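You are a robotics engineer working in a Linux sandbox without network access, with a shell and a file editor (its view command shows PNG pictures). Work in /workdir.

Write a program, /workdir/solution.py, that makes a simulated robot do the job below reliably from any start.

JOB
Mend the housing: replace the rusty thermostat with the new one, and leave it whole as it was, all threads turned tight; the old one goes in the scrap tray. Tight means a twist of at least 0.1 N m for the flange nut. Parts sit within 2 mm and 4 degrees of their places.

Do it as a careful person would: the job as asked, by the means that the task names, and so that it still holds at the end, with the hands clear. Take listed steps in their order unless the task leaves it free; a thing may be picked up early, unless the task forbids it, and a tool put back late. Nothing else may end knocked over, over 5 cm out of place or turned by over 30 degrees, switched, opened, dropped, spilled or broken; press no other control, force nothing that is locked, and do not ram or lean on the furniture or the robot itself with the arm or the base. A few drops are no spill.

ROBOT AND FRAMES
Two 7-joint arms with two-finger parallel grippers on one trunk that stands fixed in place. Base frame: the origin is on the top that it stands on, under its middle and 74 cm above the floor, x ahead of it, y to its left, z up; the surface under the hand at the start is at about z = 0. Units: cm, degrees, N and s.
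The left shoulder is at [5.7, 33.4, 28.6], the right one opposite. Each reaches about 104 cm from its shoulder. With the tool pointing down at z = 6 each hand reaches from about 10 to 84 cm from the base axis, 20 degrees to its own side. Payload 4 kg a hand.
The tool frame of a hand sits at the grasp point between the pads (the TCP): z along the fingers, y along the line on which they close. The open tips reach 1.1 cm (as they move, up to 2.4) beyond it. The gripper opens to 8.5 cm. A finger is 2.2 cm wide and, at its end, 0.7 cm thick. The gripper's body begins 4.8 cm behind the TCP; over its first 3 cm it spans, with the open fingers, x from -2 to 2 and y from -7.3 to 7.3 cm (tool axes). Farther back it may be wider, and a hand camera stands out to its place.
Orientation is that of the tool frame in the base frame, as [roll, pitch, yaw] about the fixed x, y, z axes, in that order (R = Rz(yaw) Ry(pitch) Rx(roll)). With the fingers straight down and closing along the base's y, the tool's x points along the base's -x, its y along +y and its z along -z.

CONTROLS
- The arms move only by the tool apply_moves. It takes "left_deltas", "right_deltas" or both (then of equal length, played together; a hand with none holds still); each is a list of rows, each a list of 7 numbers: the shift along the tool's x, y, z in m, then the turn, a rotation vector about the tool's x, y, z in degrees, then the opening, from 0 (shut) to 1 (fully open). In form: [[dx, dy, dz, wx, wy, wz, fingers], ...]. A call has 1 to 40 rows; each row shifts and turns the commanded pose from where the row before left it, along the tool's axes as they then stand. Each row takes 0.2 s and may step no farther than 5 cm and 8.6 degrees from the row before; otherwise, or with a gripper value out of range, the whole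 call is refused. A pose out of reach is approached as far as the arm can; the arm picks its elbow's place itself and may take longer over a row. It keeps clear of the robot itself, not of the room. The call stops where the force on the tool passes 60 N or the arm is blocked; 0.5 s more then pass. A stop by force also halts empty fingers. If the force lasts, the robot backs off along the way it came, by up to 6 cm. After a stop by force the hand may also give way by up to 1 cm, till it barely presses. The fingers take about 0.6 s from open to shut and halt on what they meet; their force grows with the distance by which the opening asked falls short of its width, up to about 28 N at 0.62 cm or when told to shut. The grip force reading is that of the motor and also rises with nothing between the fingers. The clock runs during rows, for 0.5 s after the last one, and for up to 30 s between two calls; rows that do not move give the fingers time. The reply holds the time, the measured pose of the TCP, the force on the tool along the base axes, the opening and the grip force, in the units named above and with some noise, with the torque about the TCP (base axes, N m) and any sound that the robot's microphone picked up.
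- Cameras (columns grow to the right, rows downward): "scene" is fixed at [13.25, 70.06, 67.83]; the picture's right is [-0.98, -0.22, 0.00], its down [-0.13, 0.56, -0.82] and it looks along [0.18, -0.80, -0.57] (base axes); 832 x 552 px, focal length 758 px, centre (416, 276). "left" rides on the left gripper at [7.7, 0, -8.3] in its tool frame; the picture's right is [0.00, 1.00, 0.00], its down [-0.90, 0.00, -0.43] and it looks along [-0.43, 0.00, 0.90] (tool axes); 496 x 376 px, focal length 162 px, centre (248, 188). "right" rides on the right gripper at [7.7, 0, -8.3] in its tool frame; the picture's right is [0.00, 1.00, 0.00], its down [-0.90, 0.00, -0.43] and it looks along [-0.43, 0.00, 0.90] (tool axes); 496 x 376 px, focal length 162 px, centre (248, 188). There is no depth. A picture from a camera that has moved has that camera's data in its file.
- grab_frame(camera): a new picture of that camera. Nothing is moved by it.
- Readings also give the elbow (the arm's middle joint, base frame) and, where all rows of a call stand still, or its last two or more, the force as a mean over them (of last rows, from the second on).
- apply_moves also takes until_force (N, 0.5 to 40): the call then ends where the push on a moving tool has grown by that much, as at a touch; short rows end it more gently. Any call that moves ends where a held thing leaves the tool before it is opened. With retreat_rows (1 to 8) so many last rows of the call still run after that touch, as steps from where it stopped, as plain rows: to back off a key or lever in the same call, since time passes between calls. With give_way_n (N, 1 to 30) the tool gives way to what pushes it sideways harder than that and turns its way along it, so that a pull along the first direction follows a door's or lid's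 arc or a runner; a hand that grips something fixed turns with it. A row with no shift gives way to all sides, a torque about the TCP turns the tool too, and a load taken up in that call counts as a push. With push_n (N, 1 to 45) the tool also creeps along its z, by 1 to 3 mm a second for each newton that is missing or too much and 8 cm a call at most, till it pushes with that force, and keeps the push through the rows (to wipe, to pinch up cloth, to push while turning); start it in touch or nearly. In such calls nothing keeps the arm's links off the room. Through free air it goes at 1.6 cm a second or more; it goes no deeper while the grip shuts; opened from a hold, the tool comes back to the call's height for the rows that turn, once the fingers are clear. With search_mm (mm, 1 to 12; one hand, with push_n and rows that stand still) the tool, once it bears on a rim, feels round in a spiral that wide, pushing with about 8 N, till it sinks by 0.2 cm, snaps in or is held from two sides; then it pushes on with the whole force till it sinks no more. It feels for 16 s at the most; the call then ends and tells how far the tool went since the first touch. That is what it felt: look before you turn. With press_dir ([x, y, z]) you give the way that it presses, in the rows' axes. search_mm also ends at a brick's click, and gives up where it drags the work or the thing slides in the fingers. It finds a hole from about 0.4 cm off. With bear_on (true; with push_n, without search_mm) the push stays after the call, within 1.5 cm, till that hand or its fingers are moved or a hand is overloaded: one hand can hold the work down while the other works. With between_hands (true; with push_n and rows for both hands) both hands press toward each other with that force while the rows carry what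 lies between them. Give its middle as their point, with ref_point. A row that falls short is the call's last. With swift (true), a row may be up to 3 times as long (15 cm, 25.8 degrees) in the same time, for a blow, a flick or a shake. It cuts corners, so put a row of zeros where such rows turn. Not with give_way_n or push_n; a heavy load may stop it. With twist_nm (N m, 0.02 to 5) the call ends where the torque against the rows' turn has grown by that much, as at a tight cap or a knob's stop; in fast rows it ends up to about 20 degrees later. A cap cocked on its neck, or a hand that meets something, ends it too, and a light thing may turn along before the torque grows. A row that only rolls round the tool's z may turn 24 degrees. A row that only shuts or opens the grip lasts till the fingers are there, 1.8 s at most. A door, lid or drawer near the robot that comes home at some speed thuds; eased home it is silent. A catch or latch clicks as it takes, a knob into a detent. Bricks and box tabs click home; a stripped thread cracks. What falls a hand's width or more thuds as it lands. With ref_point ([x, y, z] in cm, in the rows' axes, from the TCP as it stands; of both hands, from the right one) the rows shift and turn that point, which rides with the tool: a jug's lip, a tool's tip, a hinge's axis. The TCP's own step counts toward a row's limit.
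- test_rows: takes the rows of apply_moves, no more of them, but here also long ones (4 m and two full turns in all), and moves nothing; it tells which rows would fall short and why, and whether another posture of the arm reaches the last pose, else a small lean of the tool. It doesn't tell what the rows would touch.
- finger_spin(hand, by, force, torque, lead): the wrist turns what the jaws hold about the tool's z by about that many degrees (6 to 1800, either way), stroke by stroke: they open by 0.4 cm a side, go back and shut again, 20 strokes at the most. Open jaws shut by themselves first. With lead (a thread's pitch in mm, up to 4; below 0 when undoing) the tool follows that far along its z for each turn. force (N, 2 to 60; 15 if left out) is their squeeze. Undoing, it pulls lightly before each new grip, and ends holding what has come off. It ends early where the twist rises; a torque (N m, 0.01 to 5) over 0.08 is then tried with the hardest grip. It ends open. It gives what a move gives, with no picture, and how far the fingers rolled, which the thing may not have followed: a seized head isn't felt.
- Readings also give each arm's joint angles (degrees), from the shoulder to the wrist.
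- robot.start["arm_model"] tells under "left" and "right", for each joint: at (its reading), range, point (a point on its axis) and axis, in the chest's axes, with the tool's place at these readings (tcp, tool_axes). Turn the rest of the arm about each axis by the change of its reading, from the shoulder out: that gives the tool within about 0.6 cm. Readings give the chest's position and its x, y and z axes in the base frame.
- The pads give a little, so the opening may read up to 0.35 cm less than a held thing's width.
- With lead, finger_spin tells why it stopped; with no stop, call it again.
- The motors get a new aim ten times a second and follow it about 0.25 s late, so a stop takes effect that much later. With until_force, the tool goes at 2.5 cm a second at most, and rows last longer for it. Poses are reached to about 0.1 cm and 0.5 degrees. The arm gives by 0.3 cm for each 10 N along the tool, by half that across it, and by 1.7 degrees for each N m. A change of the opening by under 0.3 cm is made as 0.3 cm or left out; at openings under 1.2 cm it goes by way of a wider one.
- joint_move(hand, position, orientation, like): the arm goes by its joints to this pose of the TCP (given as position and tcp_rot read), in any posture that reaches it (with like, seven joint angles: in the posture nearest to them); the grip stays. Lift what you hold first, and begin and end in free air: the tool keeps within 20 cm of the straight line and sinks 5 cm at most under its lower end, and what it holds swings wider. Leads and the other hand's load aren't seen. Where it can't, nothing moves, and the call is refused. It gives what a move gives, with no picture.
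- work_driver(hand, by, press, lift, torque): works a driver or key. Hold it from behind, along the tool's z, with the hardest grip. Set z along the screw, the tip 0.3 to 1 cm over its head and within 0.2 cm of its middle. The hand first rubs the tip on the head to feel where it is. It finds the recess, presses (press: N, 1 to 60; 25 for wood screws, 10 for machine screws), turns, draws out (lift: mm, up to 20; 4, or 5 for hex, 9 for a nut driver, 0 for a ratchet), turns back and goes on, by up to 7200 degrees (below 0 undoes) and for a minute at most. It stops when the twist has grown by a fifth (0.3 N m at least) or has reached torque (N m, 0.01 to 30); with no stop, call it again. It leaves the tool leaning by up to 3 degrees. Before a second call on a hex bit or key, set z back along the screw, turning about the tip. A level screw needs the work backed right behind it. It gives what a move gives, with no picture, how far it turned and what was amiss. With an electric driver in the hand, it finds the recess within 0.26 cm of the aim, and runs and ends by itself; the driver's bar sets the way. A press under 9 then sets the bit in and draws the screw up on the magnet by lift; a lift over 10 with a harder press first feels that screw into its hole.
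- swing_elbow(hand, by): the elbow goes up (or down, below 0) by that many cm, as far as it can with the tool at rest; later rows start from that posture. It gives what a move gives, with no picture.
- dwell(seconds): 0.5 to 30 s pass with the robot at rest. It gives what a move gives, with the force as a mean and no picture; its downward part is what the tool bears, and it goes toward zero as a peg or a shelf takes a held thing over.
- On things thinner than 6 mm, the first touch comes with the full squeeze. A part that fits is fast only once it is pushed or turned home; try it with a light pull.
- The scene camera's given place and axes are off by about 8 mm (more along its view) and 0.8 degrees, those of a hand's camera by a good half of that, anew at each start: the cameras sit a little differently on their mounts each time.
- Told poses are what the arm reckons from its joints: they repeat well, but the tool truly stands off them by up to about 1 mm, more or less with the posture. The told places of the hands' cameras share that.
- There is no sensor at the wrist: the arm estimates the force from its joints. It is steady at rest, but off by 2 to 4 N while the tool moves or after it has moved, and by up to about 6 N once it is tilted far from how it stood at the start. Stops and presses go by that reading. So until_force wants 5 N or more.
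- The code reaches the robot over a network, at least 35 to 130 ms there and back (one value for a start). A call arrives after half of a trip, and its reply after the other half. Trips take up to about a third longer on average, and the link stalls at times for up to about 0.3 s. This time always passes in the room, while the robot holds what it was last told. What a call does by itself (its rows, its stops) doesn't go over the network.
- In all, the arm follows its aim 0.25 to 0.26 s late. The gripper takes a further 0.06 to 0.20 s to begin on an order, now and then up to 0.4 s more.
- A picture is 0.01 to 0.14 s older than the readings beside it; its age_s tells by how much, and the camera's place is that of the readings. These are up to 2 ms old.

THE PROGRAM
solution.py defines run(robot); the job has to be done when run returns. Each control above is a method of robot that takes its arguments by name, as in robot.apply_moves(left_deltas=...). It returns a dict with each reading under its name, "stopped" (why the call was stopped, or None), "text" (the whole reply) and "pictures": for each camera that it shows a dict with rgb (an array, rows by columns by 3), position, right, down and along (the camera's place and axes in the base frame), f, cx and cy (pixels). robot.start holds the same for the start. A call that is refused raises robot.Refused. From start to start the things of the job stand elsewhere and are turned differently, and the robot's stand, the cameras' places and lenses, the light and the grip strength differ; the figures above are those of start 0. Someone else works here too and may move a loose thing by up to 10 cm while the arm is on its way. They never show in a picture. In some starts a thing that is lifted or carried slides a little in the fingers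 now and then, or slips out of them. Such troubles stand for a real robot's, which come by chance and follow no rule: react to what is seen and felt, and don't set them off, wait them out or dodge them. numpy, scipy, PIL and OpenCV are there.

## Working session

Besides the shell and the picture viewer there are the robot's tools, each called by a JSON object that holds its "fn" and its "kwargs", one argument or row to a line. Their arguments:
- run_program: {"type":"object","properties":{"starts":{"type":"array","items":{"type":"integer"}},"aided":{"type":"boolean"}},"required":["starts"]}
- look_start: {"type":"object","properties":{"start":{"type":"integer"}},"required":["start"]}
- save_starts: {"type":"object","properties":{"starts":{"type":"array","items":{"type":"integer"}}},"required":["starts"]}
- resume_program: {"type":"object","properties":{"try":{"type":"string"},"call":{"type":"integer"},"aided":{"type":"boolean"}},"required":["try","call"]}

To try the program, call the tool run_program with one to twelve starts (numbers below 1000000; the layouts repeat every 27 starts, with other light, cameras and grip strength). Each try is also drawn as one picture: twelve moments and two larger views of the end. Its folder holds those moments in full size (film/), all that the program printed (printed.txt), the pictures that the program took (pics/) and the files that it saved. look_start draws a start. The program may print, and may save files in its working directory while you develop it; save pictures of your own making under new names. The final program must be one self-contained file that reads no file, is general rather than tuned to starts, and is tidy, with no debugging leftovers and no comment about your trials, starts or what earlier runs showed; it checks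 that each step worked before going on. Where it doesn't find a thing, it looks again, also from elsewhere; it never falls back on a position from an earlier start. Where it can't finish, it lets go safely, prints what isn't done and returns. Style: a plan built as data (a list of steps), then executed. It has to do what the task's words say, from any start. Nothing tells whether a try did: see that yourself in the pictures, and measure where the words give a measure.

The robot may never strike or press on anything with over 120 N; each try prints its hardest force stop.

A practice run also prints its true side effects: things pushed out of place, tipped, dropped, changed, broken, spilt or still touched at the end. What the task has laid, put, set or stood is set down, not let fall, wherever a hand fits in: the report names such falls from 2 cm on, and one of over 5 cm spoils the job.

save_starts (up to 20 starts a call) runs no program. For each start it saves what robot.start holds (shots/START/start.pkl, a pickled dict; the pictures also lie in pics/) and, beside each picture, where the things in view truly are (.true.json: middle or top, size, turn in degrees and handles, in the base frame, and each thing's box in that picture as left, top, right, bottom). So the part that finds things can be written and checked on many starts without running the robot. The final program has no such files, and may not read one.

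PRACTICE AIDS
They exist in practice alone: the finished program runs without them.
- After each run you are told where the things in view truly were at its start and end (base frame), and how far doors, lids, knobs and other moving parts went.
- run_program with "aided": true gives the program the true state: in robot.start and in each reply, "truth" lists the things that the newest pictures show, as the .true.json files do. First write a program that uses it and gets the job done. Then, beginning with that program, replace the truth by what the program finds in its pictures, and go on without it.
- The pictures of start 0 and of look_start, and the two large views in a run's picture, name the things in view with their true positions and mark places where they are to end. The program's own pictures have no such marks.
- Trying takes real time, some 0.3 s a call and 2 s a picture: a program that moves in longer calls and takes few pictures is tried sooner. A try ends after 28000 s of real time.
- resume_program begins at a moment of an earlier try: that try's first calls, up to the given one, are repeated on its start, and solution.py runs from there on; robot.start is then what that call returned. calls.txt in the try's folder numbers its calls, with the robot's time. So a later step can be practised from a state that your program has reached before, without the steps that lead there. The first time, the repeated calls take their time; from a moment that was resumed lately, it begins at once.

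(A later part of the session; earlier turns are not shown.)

```bash
cd /workdir && cat src/e_bench.py
```

```text
# ---------------------------------------------------------------- the bench

CELL, MAP_LOW, MAP_HIGH = 0.2, np.array([-16, -84]), np.array([88, 84])
CELLS = lattice(MAP_LOW, MAP_HIGH, CELL)
LOW, TALLEST, HIGH, CEILING = 12.0, 28.0, 34.0, 42.0
SIDE_ROOM = 62.0  # how far to either side of the housing any part of a hand may go
CALIBRATION_VIEWS = [(0, 30, 0), (-9, 20, 0), (0, 20, 0), (9, 20, 0), (0, 20, 45), (0, 20, 90), (0, 20, -45), (0, 20, -90)]
LOOKOUTS = [(-4, 0), (-8, 18), (-8, -18), (6, 26), (6, -26), (10, 0), (-16, 0)]
FAINT_MATCH, CLEAR_MATCH = 0.25, 0.45


def cells_of(points):
    index = np.clip(np.round((points[..., :2] - MAP_LOW) / CELL).astype(int), 0, np.array(CELLS.shape[:2]) - 1)
    return index[..., 0], index[..., 1]


def disc(radius):
    return cv2.getStructuringElement(cv2.MORPH_ELLIPSE, (2 * round(radius / CELL) + 1,) * 2)


def depth_in(mask):
    return cv2.distanceTransform(mask.astype(np.uint8), cv2.DIST_L2, 5) * CELL


def shortfall(relief, tools, solid):
    """How far each tool pose must rise for the solid that it carries to clear the relief."""
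    points = placed(tools, solid)
    return (relief[cells_of(points)] - points[..., 2]).max(axis=-1)


class Bench:
    """What stands where, and the ways of the arms between it."""

    def __init__(self, robot, things):
        self.arms = [Arm(robot, side) for side in ("right", "left")]
        self.things = {thing.name: thing for thing in things}
        self.housing = self.things["housing"]
        self.bare, self.middle = np.zeros(CELLS.shape[:2], np.uint8), 0.0

    def others(self, thing):
        return [other for other in self.things.values() if other.known and other is not thing]

    def heaps(self):
        """Whatever was never seen as bare top, nor is known, counts as a steep heap; walls stand far to the sides."""
        bare = cv2.morphologyEx(cv2.morphologyEx(self.bare, cv2.MORPH_CLOSE, disc(0.6)), cv2.MORPH_OPEN, disc(0.8))
        heights = np.minimum(4 * depth_in(bare == 0), TALLEST)
        heights[abs(CELLS[..., 1] - self.middle) > SIDE_ROOM] = 200
        return heights

    def relief(self, margin, without=None, heaps=True):
        """The height of what stands on each cell, or within a margin of it."""
        heights = self.heaps() if heaps else np.zeros(self.bare.shape, np.float32)
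        for thing in self.things.values():
            if thing.pose is not None and thing is not without:
                points = placed(thing.pose, thing.kind.solid)
                np.maximum.at(heights, cells_of(points), points[:, 2])
        return cv2.dilate(heights, disc(margin))

    def note(self, thing, frame):
        thing.pose, thing.known = frame, True
        footprint = np.zeros_like(self.bare)
        footprint[cells_of(placed(frame, thing.kind.solid))] = 1
        self.bare |= cv2.dilate(footprint, disc(2.0))

    def look(self, arm):
        """Take a picture; note where it shows bare top, and which loose things have left their places."""
        view = arm.look()
        wood, black, seen = view.sample(CELLS, "wood", "black", "seen")
        self.bare |= (wood * seen > 0.7) & (black == 0) & (view.depth(CELLS) > 2)
        if arm.load:
            arm.load.pose = arm.tool @ arm.held
        for thing in self.others(arm.load):
            if not thing.fitted and is_gone(view, thing, self.others(thing)):
                self.trace("gone", None, thing=thing)
                thing.known = False
        return view

    def travel(self, arm, target):
        """Take the tool over everything in the way to the target, or as near above it as is clear."""
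        for other in self.arms:
            if other is not arm:
                self.park(other)
        self.cross(arm, target)

    def way_to(self, arm, target, stride):
        """The poses of a hump over everything between the tool and the target, and the lowest clear height at each."""
        way, solid = arm.arc(target, stride, 4), gripper_solid(arm.width)
        if arm.load:
            solid = np.r_[solid, placed(arm.held, arm.load.kind.solid[::7])]
            way[1:-1, 2, 3] = min(way[0, 2, 3], way[-1, 2, 3])
        else:
            solid = np.r_[solid, gripper_solid(arm.opening)]
            way[1:-1, 2, 3] = np.maximum(way[1:-1, 2, 3], LOW if apart(arm.tool, target)[0] > 6 else 0)
        for margin in (0.6 if arm.load else 1.2, 0.2):
            floor = way[:, 2, 3] + np.maximum(shortfall(self.relief(margin, arm.load), way, solid) + 1.3, 0)
            if floor.max() < CEILING:
                break
        hump = np.minimum(np.maximum.accumulate(floor), np.maximum.accumulate(floor[::-1])[::-1])
        way[:, 2, 3] = maximum_filter1d(hump, 9)
        return way, floor

    def cross(self, arm, target, detour=True):
        """Go the direct way; where that is shut, go by the open space over the housing and turn the hand there."""
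        stride = 2.0 if arm.load else 4.5
        way, floor = self.way_to(arm, target, stride)
        if floor.max() > CEILING:
            if floor[-1] > CEILING or not detour or not self.housing.known:
                arm.unreached.append(target)
                raise Trouble(f"the {arm.side} hand has no free way")
            for end in (arm.aim, target):
                self.cross(arm, pose(self.housing.pose[:3, 3] + (-4, 0, 24), end[:3, :3]), detour=False)
            return self.cross(arm, target, detour=False)
        if way[0, 2, 3] > arm.aim[2, 3] + 0.2:
            arm.go(*map(arm.drawn_in, between(arm.aim, way[0], 2)), stride=stride * 0.6)
        arm.go(*map(arm.drawn_in, way[4::4]))
        if way[-1, 2, 3] > floor[-1] + 0.3:
            arm.feel(arm.drawn_in(raised(way[-1], floor[-1] - way[-1, 2, 3])), 0.5, 2 * TOUCH)

    def park(self, arm):
        rest = arm.facing((arm.shoulder[0] + 32, self.middle + arm.sign * (SIDE_ROOM - 12), HIGH))
        if apart(arm.tool, rest)[0] > 3:
            self.cross(arm, raised(arm.aim, HIGH - arm.aim[2, 3]))
            self.cross(arm, rest)
            if abs(arm.joints[2]) > 25:
                arm.straighten(rest)

    def switch_cost(self, arm):
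        """Calling up the arm that is farther from the housing costs a little."""
        return 3.0 * (arm is max(self.arms, key=lambda each: apart(each.tool, self.housing.pose)[0]))

    def views_from(self, arm, tools, count):
        """Pictures from the first few of these tool poses that the arm gets to."""
        views = []
        if not arm.load:
            arm.opening = FULL_WIDTH
        for tool in tools:
            if len(views) < count and arm.strain(tool) < np.inf:
                with suppress(Trouble):
                    self.travel(arm, tool)
                    views.append(self.look(arm))
        return views

    def views_of(self, place, height, stations, count):
        """Pictures of a place from stations (yaw, back, aside) round it, by the arm that reaches most of them."""
        def tools(arm):
            return [arm.facing((*place[:2], height), yaw) @ pose((-back, aside, 0)) for yaw, back, aside in stations]

        arm = min(self.arms, key=lambda each: self.switch_cost(each) + sum(min(each.strain(tool), 6) for tool in tools(each)))
        return self.views_from(arm, tools(arm), count)

    def find_housing(self):
        for arm in self.arms:
            arm.go(shifted(arm.tool, (0, 3 * arm.sign, max(HIGH + 2 - arm.tool[2, 3], 0))))
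        views, leaflet = [], self.things["leaflet"]
        for aside in (-6, -16, 4):
            for arm in self.arms:
                arm.straighten(pointing_down(arm.shoulder * (1, 1, 0) + (30, aside * arm.sign, HIGH), 180))
                views.append(self.look(arm))
            frame, score = search(HOUSING.looks, views, lattice((12, -30), (54, 36), 1.5), np.arange(0, 360, 15), 1.5)
            self.trace("housing", None, score=score)
            if score > HOUSING.least:
                break
        else:
            raise Trouble("the housing isn't in sight")
        self.place_housing(frame)
        frame, score = search(LEAFLET.looks, views, lattice((40, -40), (80, 50), 3), np.arange(-45, 46, 7.5), 3)
        self.trace("leaflet", None, thing=leaflet, frame=frame, score=score)
        if score > LEAFLET.least:
            self.note(leaflet, frame)

    def place_housing(self, frame):
        self.note(self.housing, frame)
        self.middle = frame[1, 3]
        for thing in self.things.values():
            if thing.fitted and thing.home is not None:
                self.note(thing, self.home_of(thing))

    def calibrate_hand(self, side):
        """The right hand fixes where the housing is; the left hand's readings are trimmed to agree with it."""
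        arm, centre = self.arms[side == "left"], self.housing.pose[:3, 3]
        tools = [arm.facing(centre + (0, aside, height), yaw) for aside, height, yaw in CALIBRATION_VIEWS]
        views = self.views_from(arm, tools, len(tools))
        if len(views) < 4:
            raise Trouble(f"the {side} hand doesn't get over the housing")
        arm.mount, frame = calibrate(views, self.housing.pose)
        self.trace("calibrated", arm, frame=frame)
        if side == "right":
            self.place_housing(frame)
        else:
            arm.retrim(centre - frame[:3, 3])

    def find_missing(self):
        for thing in self.things.values():
            if not thing.known and not thing.fitted:
                (self.find_tray if thing.kind is TRAY else self.find_part)(thing)

    def lookouts(self, thing):
        """Pairs of pictures from above: first of where a thing was last, then all round the housing."""
        places = [self.housing.pose[:3, 3] + (x, y, 0) for x, y in LOOKOUTS]
        if thing.pose is not None:
            places.insert(0, thing.pose[:3, 3])
        return filter(None, (self.views_of(place, 24, [(-50, 0, 0), (50, 0, 0), (0, 0, 0), (0, 6, 0)], 2)
                             for place in places))

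    def top(self, spacing):
        """A lattice of the places where a loose thing may lie."""
        return lattice((-8, self.middle - SIDE_ROOM + 12), (66, self.middle + SIDE_ROOM - 12), spacing)

    def find_tray(self, tray):
        for views in self.lookouts(tray):
            frame, score = search(TRAY.looks, views, self.top(1.5), np.arange(0, 180, 12), 1.5)
            self.trace("tray", None, thing=tray, frame=frame, score=score)
            if score > TRAY.least:
                return self.note(tray, frame)
        raise Trouble(f"the {tray.name} isn't in sight")

    def find_part(self, thing):
        """Look closely at the likeliest places till one of them clearly holds the part, else take the best match."""
        kind, last, visited, found, score = thing.kind, thing.pose, [], None, FAINT_MATCH
        if last is not None and self.is_over_home(thing, last, 1.5) and self.sits_at_home(thing):
            return
        places = self.lying(thing, self.top(0.3 * kind.radius))
        nearness = 1 if last is None else 1 / (1 + np.linalg.norm(places - last[:3, 3], axis=2) / 30)
        for views in self.lookouts(thing):
            blobs = blob_scores(kind, views, self.others(thing), places) * nearness * (self.heaps()[cells_of(places)] < 12)
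            for _ in range(2):
                for place in visited:
                    blobs[np.linalg.norm(places - place, axis=2) < kind.radius + 2] = 0
                if score < CLEAR_MATCH and blobs.max() > (0.06 if found is None else 0.15):
                    visited.append(places.reshape(-1, 3)[blobs.argmax()])
                    self.trace("blob", None, thing=thing, frame=pose(visited[-1]), score=blobs.max())
                    found, score = best_of([(found, score), self.examine(thing, visited[-1])])
            if score > CLEAR_MATCH:
                break
        if found is None:
            thing.pose = last
            raise Trouble(f"the {thing.name} isn't in sight")
        thing.fitted = tilt_of(found) < 1 and self.is_over_home(thing, found, 0.5)
        self.note(thing, found)

    def home_of(self, thing):
        return self.housing.pose @ thing.home

    def is_over_home(self, thing, frame, reach):
        return thing.home is not None and np.hypot(*(frame - self.home_of(thing))[:2, 3]) < reach

    def sits_at_home(self, thing):
        """Look from two sides whether a part sits at its place in the housing."""
        thing.pose = home = self.home_of(thing)
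        height = home[2, 3] + thing.kind.grip_height + 4
        views = self.views_of(home[:3, 3], height, [(-45, 0, 0), (45, 0, 0), (0, 0, 0), (90, 0, 0)], 2)
        score = agreement(thing.kind.home_looks, views, home[None])[0] if views else 0.0
        self.trace("checked", None, thing=thing, score=score)
        thing.known = thing.fitted = score > 0.25
        return thing.fitted

    def lying(self, thing, places):
        """The places, lifted to where the middle of a part would be that lies there."""
        places[..., 2] = self.relief(0, thing, heaps=False)[cells_of(places)] + thing.kind.middle[2]
        if thing.home is not None:
            home = placed(self.home_of(thing), thing.kind.middle)
            places[np.linalg.norm((places - home)[..., :2], axis=-1) < 0.6 * thing.kind.radius, 2] = home[2]
        return places

    def examine(self, thing, place):
        """How a part would lie near a place, by slanting pictures, and how well that matches them."""
        kind, far = thing.kind, 9 + thing.kind.radius / 2
        thing.pose = pose(place - kind.middle)
        stations = [(-45, 3, far), (-45, 3, -far), (45, 3, -far), (45, 3, far), (0, 3, 0), (90, 0, 0), (-90, 0, 0)]
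        views = self.views_of(place, place[2] + far, stations, 4)
        if len(views) < 2:
            return None, 0.0
        places = self.lying(thing, around(place, kind.radius, 0.1 * kind.radius))
        place = places.reshape(-1, 3)[blob_scores(kind, views, self.others(thing), places).argmax()]
        frame, score = match_shape(kind, views, self.others(thing), place)
        self.trace("examined", None, thing=thing, frame=frame, score=score, views=len(views))
        if tilt_of(frame) < 1:
            exact, sharpness = refit(kind, views, frame, 0.1)
            frame = exact if sharpness > 0.75 * kind.least else frame
        return frame, score

    def free_places(self, thing, count=6):
        """Places on the bare top with room round them, the nearest to the thing first."""
        room, places = 5.5 + 0.7 * thing.kind.radius, around(self.housing.pose[:3, 3], 36, 1.0).reshape(-1, 3)
        space = depth_in(self.relief(0.2, thing) < 0.05)[cells_of(places)]
        reach = np.array([np.linalg.norm(places[:, :2] - arm.shoulder[:2], axis=1) for arm in self.arms])
        costs = np.linalg.norm(places - thing.pose[:3, 3] * (1, 1, 0), axis=1) + 4 * np.maximum(room - space, 0)
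        costs += 3 * np.maximum(18 - places[:, 0], 0)
        costs[(space < 0.7 * room) | (abs(reach - 46).min(axis=0) > 17)] = np.inf
        found = []
        while len(found) < count and costs.min() < np.inf:
            found.append(places[costs.argmin()])
            costs[np.linalg.norm(places - found[-1], axis=1) < 4] = np.inf
        return found
```

```bash
cd /workdir && cat src/f_job.py; cat dev/harness.py dev/x3.py dev/x4.py dev/sum.sh dev/lg.sh dev/build.sh dev/ed.py
```

```text
# ---------------------------------------------------------------- taking and putting

HOVER = 5.0
LEANS = np.array([pose(turn=(x, y, 0)) for x in range(-30, 31, 15) for y in range(-65, 66, 5)])


@dataclass(eq=False)
class Grip:
    """The tool's pose in a part's frame, the width that the fingers close to there, and their opening before."""
    pose: np.ndarray
    width: float
    opening: float
    cost: float = 0.0

    @property
    def plain(self):
        """Whether this is the grip from above by which an upright part is fitted."""
        return self.cost == 0


def top_grips(kind):
    return [Grip(pointing_down((0, 0, kind.grip_height), yaw), kind.grip_width, kind.grip_width + kind.play)
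            for yaw in np.arange(0, 360, min(kind.period, 180))]


def handle_grips(thing):
    """The grips across a part's handles that come from above and keep the fingers off the rest of it."""
    kind, found = thing.kind, []
    body, angles = cKDTree(kind.solid), range(0, 360, 15)
    turns = np.array([pose(turn=(0, 0, round_it)) @ pose(turn=(0, along_it, 0)) for round_it in angles for along_it in angles])
    for (centre, axis, width), aside, depth in product(kind.handles, (-0.5, 0, 0.5), (0.4, 1.0)):
        grips = pose(centre, aligned(axis)) @ turns @ pose((aside, 0, depth - fingertip(width)))
        tools, fingers = thing.pose @ grips, gripper_solid(width + 0.7)
        fingers = fingers[fingers[:, 2] > -8]
        for grip, tool in zip(grips, tools):
            if (tool[2, 2] < -0.6 and abs(tool[2, 1]) < 0.55 and placed(tool, fingers)[:, 2].min() > 0.1
                    and np.isinf(body.query(placed(grip, fingers), distance_upper_bound=0.25)[0]).all()):
                cost = 1 + 2 * abs(aside) + (depth < 1) * width + 4 * (1 + tool[2, 2])
                found += [Grip(grip, width, width + kind.play, cost), Grip(grip, width, width + 0.7, cost + 4)]
    return found


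@lru_cache
def hand_depths(width, play):
    """How far the hand reaches below its TCP at each lean, shut on this width or opened from it."""
    solid = np.r_[gripper_solid(width), gripper_solid(width + play)]
    return -placed(pointing_down((0, 0, 0)) @ LEANS, solid)[..., 2].min(axis=1)


def laying(kind, grip):
    """The most upright pose, over the origin, in which a grip can leave a part on the top, and its cost."""
    frames = pointing_down((0, 0, 0)) @ LEANS @ np.linalg.inv(grip.pose)
    feet = placed(frames, kind.corners)[..., 2].min(axis=1)
    drops = np.maximum(feet + hand_depths(grip.width, kind.play) + 0.15, 0)
    costs = np.where(drops < 0.8, tilt_of(frames) / 3 + 12 * drops + tilt_of(LEANS) / 20, np.inf)
    at = costs.argmin()
    return shifted(frames[at], (*-placed(frames[at], kind.middle)[:2], drops[at] - feet[at])), costs[at]


class Hands(Bench):
    """Picks parts up and sets them down."""

    def best_goal(self, arm, grip, start, goals, relief=None):
        """The easiest goal for a part in this grip, and its cost; with a relief, the opening hand must clear it."""
        def cost(goal):
            end = goal @ grip.pose
            return arm.strain(end) + abs(arm.posture(end)[6] - roll) / 60 + apart(start, end)[0] / 4

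        roll = arm.posture(start)[6]
        costs = [cost(goal) for goal in goals]
        for at in np.argsort(costs):
            if costs[at] < np.inf and (relief is None or self.is_clear(relief, goals[at] @ grip.pose, grip.width + 2)):
                return goals[at], costs[at]
        return None, np.inf

    @staticmethod
    def is_clear(relief, tool, opening):
        return shortfall(relief, np.array([backed(tool, by) for by in (0, 2, HOVER)]), gripper_solid(opening)).max() <= 0

    def parking(self, kind, grip, places):
        frame, _ = laying(kind, grip)
        return [standing(place, yaw) @ frame for place in places for yaw in range(0, 360, 30)]

    def choose(self, thing, grips, goals=None):
        """The arm and the grip that take a part most easily to one of the goals, or else to a free place."""
        kind, relief, places = thing.kind, self.relief(0.2, thing), self.free_places(thing)
        starts = []
        for grip in grips:
            tool, cost = thing.pose @ grip.pose, grip.cost + (0 if goals else laying(kind, grip)[1])
            if thing.fitted or self.is_clear(relief, tool, grip.opening):
                starts += [(cost + arm.strain(tool) + self.switch_cost(arm), arm, grip) for arm in self.arms]
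        best, least = None, np.inf
        for cost, arm, grip in sorted(starts, key=lambda start: start[0])[:40]:
            if cost < least:
                ends = (goals,) if goals else (self.parking(kind, grip, places), relief)
                cost += self.best_goal(arm, grip, thing.pose @ grip.pose, *ends)[1]
                if cost < least:
                    best, least = (arm, grip), cost
        self.trace("chose", None, thing=thing, starts=len(starts), cost=least, grip=best and (best[1].width, tilt_of(thing.pose @ best[1].pose), laying(kind, best[1])[1]))
        return best

    def stands_free(self, thing):
        """Whether a part stands upright on the bare top."""
        under = self.relief(0.2, thing, heaps=False)[cells_of(placed(thing.pose, thing.kind.solid))]
        return not thing.fitted and tilt_of(thing.pose) < 1 and under.max() == 0

    def pick(self, thing, arm, grip):
        """Put the open fingers round a part, after a last look at it, and take hold of it."""
        kind, exact = thing.kind, self.stands_free(thing) and grip.plain
        arm.opening = grip.opening
        self.travel(arm, backed(thing.pose @ grip.pose, HOVER))
        view = self.look(arm)
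        if exact and thing.known:
            frame, score = refit(kind, [view], thing.pose, 0.4)
            self.trace("hover", arm, thing=thing, frame=frame, score=score)
            thing.pose, thing.known = frame, score > kind.least
        for other in self.things.values():
            if not other.known and not other.fitted:
                raise Trouble(f"the {other.name} isn't where it was")
        target = thing.pose @ grip.pose
        arm.go(backed(target, (target[2, 3] - arm.aim[2, 3]) / target[2, 2]), stride=1.5)
        try:
            if arm.feel(target, 0.5) and arm.feel(target, 0.2):
                raise Trouble(f"the fingers met something at the {thing.name}")
            held = self.spin_off(arm, thing, grip) if thing.fitted and kind is NUT else self.close_on(arm, thing, grip)
        except Trouble:
            thing.known = thing.fitted
            self.back_off(arm, grip.opening)
            raise
        arm.load, arm.grip, arm.opening, thing.fitted = thing, held, 0, False
        return arm

    def spin_off(self, arm, nut, grip):
        for _ in range(6):
            arm.spin(-1800, force=25)
            self.trace("spun", arm, thing=nut)
            if "come off" in arm.stopped:
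                return grip
        raise Trouble(f"the {nut.name} doesn't come off")

    def close_on(self, arm, thing, grip):
        """Shut the fingers; on a nut from above, their width tells its flats from its corners and its flange."""
        kind = thing.kind
        arm.open_to(0)
        if kind is NUT and grip.plain:
            for turn in (25, 20):
                if grip.width + 0.07 < arm.width < grip.width + 0.27:
                    arm.open_to(grip.opening)
                    arm.go(arm.aim @ pose(turn=(0, 0, -turn * arm.sign * np.sign(arm.joints[6]))))
                    arm.open_to(0)
            if abs(arm.width - NUT_FLANGE) < 0.13:
                grip = Grip(pose((0, 0, NUT_HEIGHT), (180, 0, 0)) @ grip.pose, NUT_FLANGE, grip.opening, cost=1)
        self.trace("closed", arm, thing=thing)
        if abs(arm.width - grip.width) > (0.3 if grip.plain else 0.55):
            raise Trouble(f"the fingers didn't close on the {thing.name}")
        return grip

    def back_off(self, arm, opening):
        arm.load = None
        arm.open_to(opening)
        arm.go(backed(arm.aim, HOVER), stride=2.0)

    def check_hold(self, arm):
        """Measure how an upright load sits between the fingers now; tells whether it shows clearly there."""
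        thing, view = arm.load, self.look(arm)
        if not arm.grip.plain:
            return False
        spread, least = ((0.1, 0.1, 0.4, 0, 0, 1), 0.8) if thing.kind is OUTLET else ((0, 0, 0.4, 0, 0, 0), 0.3)
        frame, score = fit(thing.kind.looks, [view], thing.pose, spread)
        self.trace("hold", arm, thing=thing, frame=frame, score=score)
        if score > least:
            arm.grip = replace(arm.grip, pose=np.linalg.inv(frame) @ arm.tool)
        return score > least

    def carry(self, arm, goals, relief=None):
        """Bring the load just above the easiest of the goals, and tell which that is."""
        goal, _ = self.best_goal(arm, arm.grip, arm.tool, goals, relief)
        if goal is None:
            raise Trouble(f"the {arm.side} hand can't bring the {arm.load.name} to a place")
        self.travel(arm, raised(goal @ arm.grip.pose, 1.0))
        self.check_hold(arm)
        return goal

    def lower(self, arm, goal, mouth=0.0):
        """Lower the load till it touches, slowly where it enters; tells how far above its goal it ended."""
        target = goal @ arm.grip.pose
        arm.go(raised(target, arm.aim[2, 3] - target[2, 3]), stride=1.5)
        for height, stride in ((mouth + 0.4, 0.4), (mouth - 0.4, 0.1), (0.4, 0.3), (-0.8, 0.1)):
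            if arm.aim[2, 3] > target[2, 3] + height + 0.05 and arm.feel(raised(target, height), stride):
                break
        self.trace("lowered", arm, thing=arm.load, frame=goal)
        return arm.tool[2, 3] - target[2, 3]

    def set_down(self, arm, goal):
        """Lower the load onto its goal, let go, and see whether it stands there."""
        thing = arm.load
        left = self.lower(arm, goal)
        thing.pose = raised(goal, left * (left > 0.8))
        self.back_off(arm, arm.width + thing.kind.play)
        frame, score = refit(thing.kind, [self.look(arm)], goal, 0.2)
        self.trace("let go", arm, thing=thing, frame=frame, score=score)
        thing.known = False
        if arm.grip.plain and score > thing.kind.least:
            self.note(thing, frame)

    def put_down(self, arm):
        thing = arm.load
        thing.pose = arm.tool @ arm.held
        goals = self.parking(thing.kind, arm.grip, self.free_places(thing))
        self.set_down(arm, self.carry(arm, goals, self.relief(0.2, thing)))

    def set_aside(self, name):
        """Move a part till it stands upright on the bare top, where a hand can take it from above."""
        thing = self.things[name]
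        for _ in range(6):
            self.find_missing()
            grips = top_grips(thing.kind) if tilt_of(thing.pose) < 1 else []
            if self.stands_free(thing) and self.choose(thing, grips):
                return
            choice = self.choose(thing, grips) or self.choose(thing, handle_grips(thing))
            if not choice:
                thing.known = thing.fitted
                raise Trouble(f"neither hand gets at the {name}")
            self.put_down(self.pick(thing, *choice))
        raise Trouble(f"the {name} doesn't stay upright")

    def fetch(self, thing, goals):
        """Take a part from above, by a grip that suits its goals."""
        self.find_missing()
        if not thing.fitted:
            self.set_aside(thing.name)
        choice = self.choose(thing, top_grips(thing.kind), goals())
        if not choice:
            raise Trouble(f"neither hand can carry the {thing.name}")
        arm = self.pick(thing, *choice)
        if not arm.grip.plain:
            raise Trouble(f"the {thing.name} is upside down")
        return arm


# ---------------------------------------------------------------- the job

SEATED_NM, SNUG_NM, LEAST_RUN, ATTEMPTS = 0.15, 0.25, 1400, 8


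class Job(Hands):
    """The steps of the repair."""

    def scrap(self, name):
        thing, tray = self.things[name], self.things["tray"]

        def goals():
            return alike(thing.kind, raised(tray.pose, TRAY_FLOOR), 15)

        arm = self.fetch(thing, goals)
        goal = self.carry(arm, goals())
        if not tray.known:
            self.find_tray(tray)
            goal = self.carry(arm, goals())
        self.set_down(arm, goal)
        self.check_scrapped(name)

    def check_scrapped(self, name):
        self.find_missing()
        thing = self.things[name]
        if (abs(placed(np.linalg.inv(self.things["tray"].pose) @ thing.pose, thing.kind.middle)) > (5, 3.5, 4)).any():
            raise Trouble(f"the {name} isn't in the tray")

    def seat(self, name):
        thing = self.things[name]
        goals = alike(thing.kind, self.home_of(thing))
        arm = self.fetch(thing, lambda: goals)
        goal = self.carry(arm, goals)
        mouth, slack = (STUD_TOP - NECK_TOP, 0.5) if thing.kind is OUTLET else (0.4, 0.3)
        for offset in [(0, 0, 0), *ring(0.12, 0, 4), *ring(0.24, 0, 8)]:
            if self.lower(arm, shifted(goal, offset), mouth) < slack:
                break
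            arm.go(raised(arm.aim, 0.6), stride=0.3)
            if not self.check_hold(arm):
                raise Trouble(f"the {name} has slid in the fingers")
        else:
            raise Trouble(f"the {name} doesn't go in")
        thing.pose, thing.known = goal, False
        self.back_off(arm, arm.width + thing.kind.play)
        self.check_fitted(thing)

    def screw_on(self, name):
        nut = self.things[name]
        home = self.home_of(nut)
        mouth = raised(home, STUD_TOP - home[2, 3])
        goals = alike(NUT, mouth, 30)
        arm = self.fetch(nut, lambda: goals)
        self.start_thread(arm, self.carry(arm, goals))
        arm.load, nut.pose, nut.known = None, home, False
        arm.open_to(2.2)
        arm.go(pointing_down(mouth[:3, 3] + (0, 0, NUT.grip_height - 0.2), yaw_of(arm.aim)), stride=0.5)
        try:
            self.tighten(arm, nut)
        finally:
            self.back_off(arm, 2.2)
        self.check_fitted(nut)

    def start_thread(self, arm, mouth):
        """Turn the nut onto the end of its stud, till a light pull no longer lifts it."""
        for offset in [(0, 0, 0), *ring(0.15, 0, 4)]:
            self.lower(arm, shifted(mouth, offset))
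            arm.send([arm.aim @ pose(turn=(0, 0, 96))], 1.0, push_n=TOUCH)
            height = arm.tool[2, 3]
            arm.feel(raised(arm.aim, 0.9), 0.1)
            self.trace("pulled", arm, thing=arm.load, rise=arm.tool[2, 3] - height)
            if arm.tool[2, 3] < height + 0.4:
                return
            arm.go(raised(mouth @ arm.grip.pose, 1.0))
            self.check_hold(arm)
        raise Trouble(f"the {arm.load.name} doesn't catch its thread")

    def tighten(self, arm, nut):
        """Spin the nut down its whole thread, till it twice holds the torque without turning on; then snug it."""
        stops, total = 0, 0.0
        for _ in range(8):
            rolled = arm.spin(1800, force=20, torque=SEATED_NM)
< truncated lines 324-326 >
...Trouble(f"the {nut.name} is no longer on its stud")
            total += rolled
            stops = "torque asked" in arm.stopped and (stops + 1 if rolled < 60 else 1)
            if stops == 2 and total < LEAST_RUN:
                raise Trouble(f"the {nut.name} jams before it is down")
            if stops == 2:
                arm.spin(40, force=20, torque=SNUG_NM)
                return
        raise Trouble(f"the {nut.name} doesn't get tight")

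    def check_fitted(self, thing):
        if not self.sits_at_home(thing):
            raise Trouble(f"the {thing.name} doesn't show at its place")

    def attempt(self, words, action, *names):
        """Do a step, again from empty hands whenever it goes wrong; tells whether it worked."""
        for _ in range(ATTEMPTS):
            try:
                self.empty_hands()
                action(self, *names)
                return True
            except Trouble as trouble:
                print(f"To {words}: {trouble}.")
        return False

    def empty_hands(self):
        for arm in self.arms:
            if arm.load:
                self.put_down(arm)

    def leave(self):
        """Set down whatever is still held, at a free place or else straight below, and take the hands away."""
        with suppress(Trouble):
            self.empty_hands()
        for arm in self.arms:
            with suppress(Trouble):
                if arm.load:
                    arm.feel(raised(arm.aim, -arm.aim[2, 3]), 0.5)
                    self.back_off(arm, arm.width + 1.5)
            with suppress(Trouble):
                self.park(arm)


PLAN = [
    ("find the housing", Job.find_housing),
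    ("calibrate the right camera", Job.calibrate_hand, "right"),
    ("calibrate the left camera", Job.calibrate_hand, "left"),
    ("find the tray and the new thermostat", Job.find_missing),
    ("take the first nut off", Job.set_aside, "first nut"),
    ("take the second nut off", Job.set_aside, "second nut"),
    ("lift the outlet off", Job.set_aside, "outlet"),
    ("put the rusty thermostat in the tray", Job.scrap, "rusty thermostat"),
    ("seat the new thermostat", Job.seat, "new thermostat"),
    ("put the outlet back", Job.seat, "outlet"),
    ("screw the first nut on", Job.screw_on, "first nut"),
    ("screw the second nut on", Job.screw_on, "second nut"),
    ("see that the rusty thermostat is still in the tray", Job.check_scrapped, "rusty thermostat"),
]


def run(robot):
    job = Job(robot, [
        Thing("trunk", TRUNK, fitted=True, pose=pose(), known=True),
        Thing("housing", HOUSING, fitted=True),
        Thing("leaflet", LEAFLET, fitted=True),
        Thing("tray", TRAY),
        Thing("outlet", OUTLET, standing((0, 0, NECK_TOP)), fitted=True),
        Thing("rusty thermostat", RUSTY, standing((0, 0, SEAT_Z), 90), fitted=True),
        Thing("new thermostat", THERMOSTAT, standing((0, 0, SEAT_Z), 90)),
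        Thing("first nut", NUT, standing((0, STUD_Y, NECK_TOP + BOSS_HEIGHT)), fitted=True),
        Thing("second nut", NUT, standing((0, -STUD_Y, NECK_TOP + BOSS_HEIGHT)), fitted=True)])
    for number, step in enumerate(PLAN):
        if not job.attempt(*step):
            print("Not done:", "; ".join(words for words, *_ in PLAN[number:]))
            break
    job.leave()


# ================================================================ practice harness (never in the final program)
import pickle as _pickle, time as _time, traceback as _tb
_LOG = open("log.txt", "w"); _SHOTS = []; _STATE = {"truth": {}, "clock": 0, "calls": 0, "fresh": []}
_NAMES = {"first nut": "flange nut", "second nut": "flange nut", "outlet": "water outlet", "tray": "scrap tray"}
np.set_printoptions(precision=2, suppress=True, linewidth=250)


def _log(*a):
    print(f"{_STATE['clock']:7.1f} #{_STATE['calls']}", *a, file=_LOG, flush=True)


class _Spy:
    def __init__(self, robot):
        self._robot, self.start, self.Refused = robot, robot.start, robot.Refused

    def __getattr__(self, name):
        def call(**kw):
            reply = getattr(self._robot, name)(**kw)
            _STATE["calls"] += 1
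            _STATE["clock"] = reply.get("clock", _STATE["clock"])
            _STATE["fresh"] = [t for t in reply.get("truth") or [] if "centre" in t]
            side = kw.get("hand") or kw.get("camera") or ("left" if "left_deltas" in kw else "right")
            if name != "grab_frame" and side + "_position" in reply:
                opts = {k: v for k, v in kw.items() if not k.endswith("deltas") and k not in ("hand", "like", "orientation")}
                sound = [l for l in reply["text"].split("\n") if "sound" in l or "heard" in l or "rolled" in l]
                _log("   .", name[:6], side[0], len(kw.get(side + "_deltas", ())), opts if name != "joint_move" else "",
                     np.array(reply[side + "_position"]), np.round(reply[side + "_tcp_rot"]), "w", reply[side + "_gripper_width"],
                     "F", np.array(reply[side + "_force"]), "Tz", reply[side + "_wrist_torque"][2],
                     "j", np.round(reply[side + "_joint angles"]).astype(int)[[2, 6]], (reply["stopped"] or "")[:110], *sound)
            _watch()
            if name == "grab_frame":
                _STATE["picture"] = reply["pictures"][side]; _STATE["grabs"] = _STATE.get("grabs", 0) + 1
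            return reply
        return call


_SEEN = {}


def _watch():
    job = _STATE.get("job")
    if not job or not hasattr(job, "things"):
        return
    loads = []
    for arm in job.arms:
        if arm.load is not None:
            loads.append(_NAMES.get(arm.load.name, arm.load.name))
            true = _true(arm.load, (arm.tool @ arm.held)[:3, 3])
            _SEEN["pending", arm.side] = (arm.load, true)
    for name in ("water outlet", "new thermostat", "rusty thermostat", "scrap tray", "flange nut"):
        now = [(*t["centre"], t["tilt"]) for t in _STATE["fresh"] if t["name"] == name]
        if len(now) == (2 if name == "flange nut" else 1):
            old = _SEEN.get(name)
            if old and name not in loads and _SEEN.get(("free", name)):
                for n in now:
                    if min(np.linalg.norm(np.subtract(n, o)[:3]) + abs(n[3] - o[3]) / 10 for o in old) > 0.8:
                        _log("MOVED", name, old, "->", now)
            _SEEN[name] = now
            _SEEN["free", name] = name not in loads


_read = Arm.read


def _spied_read(arm, reply, aim=None):
    _read(arm, reply, aim)
    load, true = _SEEN.pop(("pending", arm.side), (None, None))
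    if load is not None and load is arm.load:
        true = _true(load, (arm.tool @ arm.held)[:3, 3])
        if true:
            inhand = arm.tool[:3, :3].T @ (true[0] - arm.tool[:3, 3])
            old = _SEEN.get(("inhand", arm.side))
            if old and old[0] is load and old[3] == _STATE["calls"] - 1 - _STATE.get("grabs", 0) and (np.linalg.norm(inhand - old[1]) > 0.28 or abs(true[2] - old[2]) > 2):
                _log("SLIDE", load.name, old[1], old[2], "->", inhand, true[2], "at", true[0], "w", arm.width)
            _SEEN["inhand", arm.side] = (load, inhand, true[2], _STATE["calls"])
    _STATE["grabs"] = 0


Arm.read = _spied_read


def _true(thing, near):
    found = [t for t in _STATE["fresh"] if t["name"] == _NAMES.get(thing.name, thing.name)]
    if not found:
        return None
    t = min(found, key=lambda t: np.linalg.norm(np.array(t["centre"]) - near))
    yaw = t["yaw"] + (90 if thing.kind in (OUTLET, NUT, LEAFLET) else 0)
    place = np.array([*t["centre"][:2], t["foot_top_z"][0] if t["tilt"] < 10 else t["centre"][2]])
    if thing.kind is OUTLET and t["tilt"] < 10:
        place += turned((0, 0, yaw)) @ (1.2, 0, 0)
    return place, yaw, t["tilt"]




def _trace(self, tag, arm, thing=None, frame=None, score=None, **more):
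    text = ""
    if tag == "calibrated":
        nuts = [t["centre"] for t in _STATE["fresh"] if t["name"] == "flange nut"]
        text = f"mount {arm.mount} at {frame[:2, 3]} yaw {yaw_of(frame):.2f} " + (f"err {frame[:2, 3] - np.mean(nuts, 0)[:2]}" if len(nuts) == 2 else "")
    elif thing is not None:
        guess = None if frame is not None else arm.tool @ arm.held if arm is not None and arm.load is thing else thing.pose
        est = guess if frame is None else frame
        text = f"{thing.name} est {est[:3, 3]} {yaw_of(est):.0f} tilt {tilt_of(est):.0f}"
        true = _true(thing, est[:3, 3])
        if true:
            if true[2] >= 10: est = est @ pose((thing.kind.corners.min(0) + thing.kind.corners.max(0)) / 2)
            text += f" ERR {est[:3, 3] - true[0]} {wrap(yaw_of(est) - true[1], thing.kind.period):.1f} true tilt {true[2]}"
            if arm is not None:
                text += f" inhand {arm.tool[:3, :3].T @ (true[0] - arm.tool[:3, 3])}"
        if arm is not None:
            text += f" w {arm.width}"
    _log(tag.upper(), arm.side[0] if arm else "", text, "" if score is None else f"score {score:.2f}", more or "")
    if _SHOTS:
        _SHOTS[-1].setdefault("tags", []).append((tag, thing and thing.name, frame, score, _STATE["calls"]))


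Job.trace = _trace
_look = Arm.look


def _spied_look(arm):
    view = _look(arm)
    picture = dict(_STATE["picture"]); picture["position"] = picture["position"] + arm.trim
    picture["rgb"] = cv2.imencode(".png", np.asarray(picture["rgb"]))[1]
    _SHOTS.append(dict(pic=picture, tool=arm.tool.copy(), w=float(arm.width), side=arm.side, truth=_STATE["fresh"], call=_STATE["calls"],
                       load=arm.load and arm.load.name, grip=arm.grip and arm.held, mount=arm.mount.copy(), trim=arm.trim.copy(),
                       things={n: (t.pose, t.known, t.fitted) for n, t in _STATE["job"].things.items()}))
    _log("   pic", len(_SHOTS) - 1)
    return view


Arm.look = _spied_look
_init = Bench.__init__


def _spied_init(self, *a, **k):
    _STATE["job"] = self
    _init(self, *a, **k)


Bench.__init__ = _spied_init
_trouble = Trouble.__init__


def _spied_trouble(self, text):
    _trouble(self, text)
    _log("TROUBLE", text, [(t["name"], t["centre"], t["tilt"]) for t in _STATE["fresh"] if t["name"] in ("flange nut", "water outlet") or "thermo" in t["name"]])


Trouble.__init__ = _spied_trouble
_run = run


def run(robot):
    started = _time.process_time()
    try:
        _run(_Spy(robot))
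    except Exception:
        _log(_tb.format_exc()); print(_tb.format_exc()[-700:])
    finally:
        _pickle.dump(dict(shots=_SHOTS, mounts={a.side: a.mount for a in _STATE["job"].arms}, bare=_STATE["job"].bare), open("shots.pkl", "wb"))
        print("end", _STATE["clock"], "s,", _STATE["calls"], "calls,", len(_SHOTS), "pictures, cpu", round(_time.process_time() - started))

# practice: let parts fall somewhere on their way
_RNG = np.random.default_rng(); _DROPS = {}
_go = Arm.go
def _dropping_go(arm, *poses, stride=4.8):
    key = arm.load and (arm.load.name, _STATE["job"].things["new thermostat"].fitted)
    if arm.load and len(poses) > 3 and _DROPS.get(key, 0) < 1 and arm.grip.plain and _RNG.random() < 0.6:
        _DROPS[key] = _DROPS.get(key, 0) + 1
        k = max(int(len(poses) * _RNG.uniform(0.1, 0.9)), 1)
        steps = [arm.aim]
        for target in poses[:k + 2]:
            distance, angle = apart(steps[-1], target)
            steps += between(steps[-1], target, int(np.ceil(max(distance / stride, angle / ROW_TURN, 1))))
        steps = steps[:41]
        changes = np.linalg.inv(steps[:-1]) @ steps[1:]
        opening = [0.0] * max(len(changes) - 3, 0) + [(arm.width + 1.5) / 8.5] * min(3, len(changes))
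        load, arm.load = arm.load, None
        arm.read(arm.robot.apply_moves(**{f"{arm.side}_deltas": np.c_[changes[:, :3, 3] / 100, turn_of(changes[:, :3, :3]), opening].tolist()}))
        arm.opening, arm.load = arm.width, load
        _log("DROPPED", load.name, (arm.tool @ arm.held)[:3, 3])
        arm.lose_load()
    _go(arm, *poses, stride=stride)
Arm.go = _dropping_go

# practice: a series of falls and recoveries
_RNG = np.random.default_rng()
_go = Arm.go
def _dropping_go(arm, *poses, stride=4.8):
    if arm.load and len(poses) > 3 and _STATE.get("drop") and arm.grip.plain:
        _STATE["drop"] = False
        k = max(int(len(poses) * _RNG.uniform(0.1, 0.95)), 1)
        steps = [arm.aim]
        for target in poses[:k + 2]:
            distance, angle = apart(steps[-1], target)
            steps += between(steps[-1], target, int(np.ceil(max(distance / stride, angle / ROW_TURN, 1))))
        steps = steps[:41]
        changes = np.linalg.inv(steps[:-1]) @ steps[1:]
        opening = [0.0] * max(len(changes) - 3, 0) + [(arm.width + 1.5) / 8.5] * min(3, len(changes))
        load, arm.load = arm.load, None
        arm.read(arm.robot.apply_moves(**{f"{arm.side}_deltas": np.c_[changes[:, :3, 3] / 100, turn_of(changes[:, :3, :3]), opening].tolist()}))
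        arm.opening, arm.load = arm.width, load
        _log("DROPPED", load.name, (arm.tool @ arm.held)[:3, 3])
        arm.lose_load()
    _go(arm, *poses, stride=stride)
Arm.go = _dropping_go

def _series(job, name, count):
    thing = job.things[name]
    for _ in range(count):
        home = job.home_of(thing)
        goals = alike(thing.kind, raised(home, 0.8 if thing.kind is NUT else 0), 30 if thing.kind is NUT else None)
        try:
            arm = job.fetch(thing, lambda: goals)
            _STATE["drop"] = True
            job.carry(arm, goals)
        except Trouble:
            pass
        _STATE["drop"] = False
        began = _STATE["clock"]
        ok = job.attempt("recover", Job.set_aside, name)
        _log("RESULT", name, ok, round(_STATE["clock"] - began))
        if not ok:
            thing.known, thing.fitted = True, True
            return
_STATE["attempts"] = ATTEMPTS = 4
PLAN[:] = PLAN[:5] + [("x", _series, "first nut", 4)] + PLAN[5:7] + [("x", _series, "outlet", 2), PLAN[7], ("x", _series, "new thermostat", 3)]
#!/bin/bash
# sum.sh pattern runs...
p=$1; shift
for r in "$@"; do echo "== $r"; grep -E "$p" /workdir/runs/$r/log.txt | sed 's/np.float64//g; s/np\.//g; s/true tilt/tt/; s/\[(.*//; s/  */ /g' | cut -c1-${W:-170}; done
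#!/bin/bash
# lg.sh run from to
awk -v a=$2 -v b=$3 '{n=substr($2,2)+0; if(n>=a && n<=b) print}' /workdir/runs/$1/log.txt | grep -v '   pic' | sed "s/{'until_force': /{U/; s/ the force on the tool changed.*/ F/; s/stopped in row/STOP/; s/    \. apply_/ /; s/\[(.*//; s/  */ /g" | cut -c1-${4:-190}
#!/bin/bash
cd /workdir; cat src/*.py "$@" > solution.py; python3 -c "import ast;ast.parse(open('solution.py').read())" && wc -l solution.py
def sub(f,a,b):
    s=open(f).read(); assert s.count(a)==1,(f,a,s.count(a))
    open(f,'w').write(s.replace(a,b))
def span(f,start,end,b):
    s=open(f).read(); assert s.count(start)==1,(f,start,s.count(start))
    i=s.index(start); j=s.index(end,i+1) if end else len(s)
    open(f,'w').write(s[:i]+b+s[j:])
A,V,P,S,R,B,J=('/workdir/src/'+n+'.py' for n in 'a_base b_vision c_parts c_sight d_arm e_bench f_job'.split())
```

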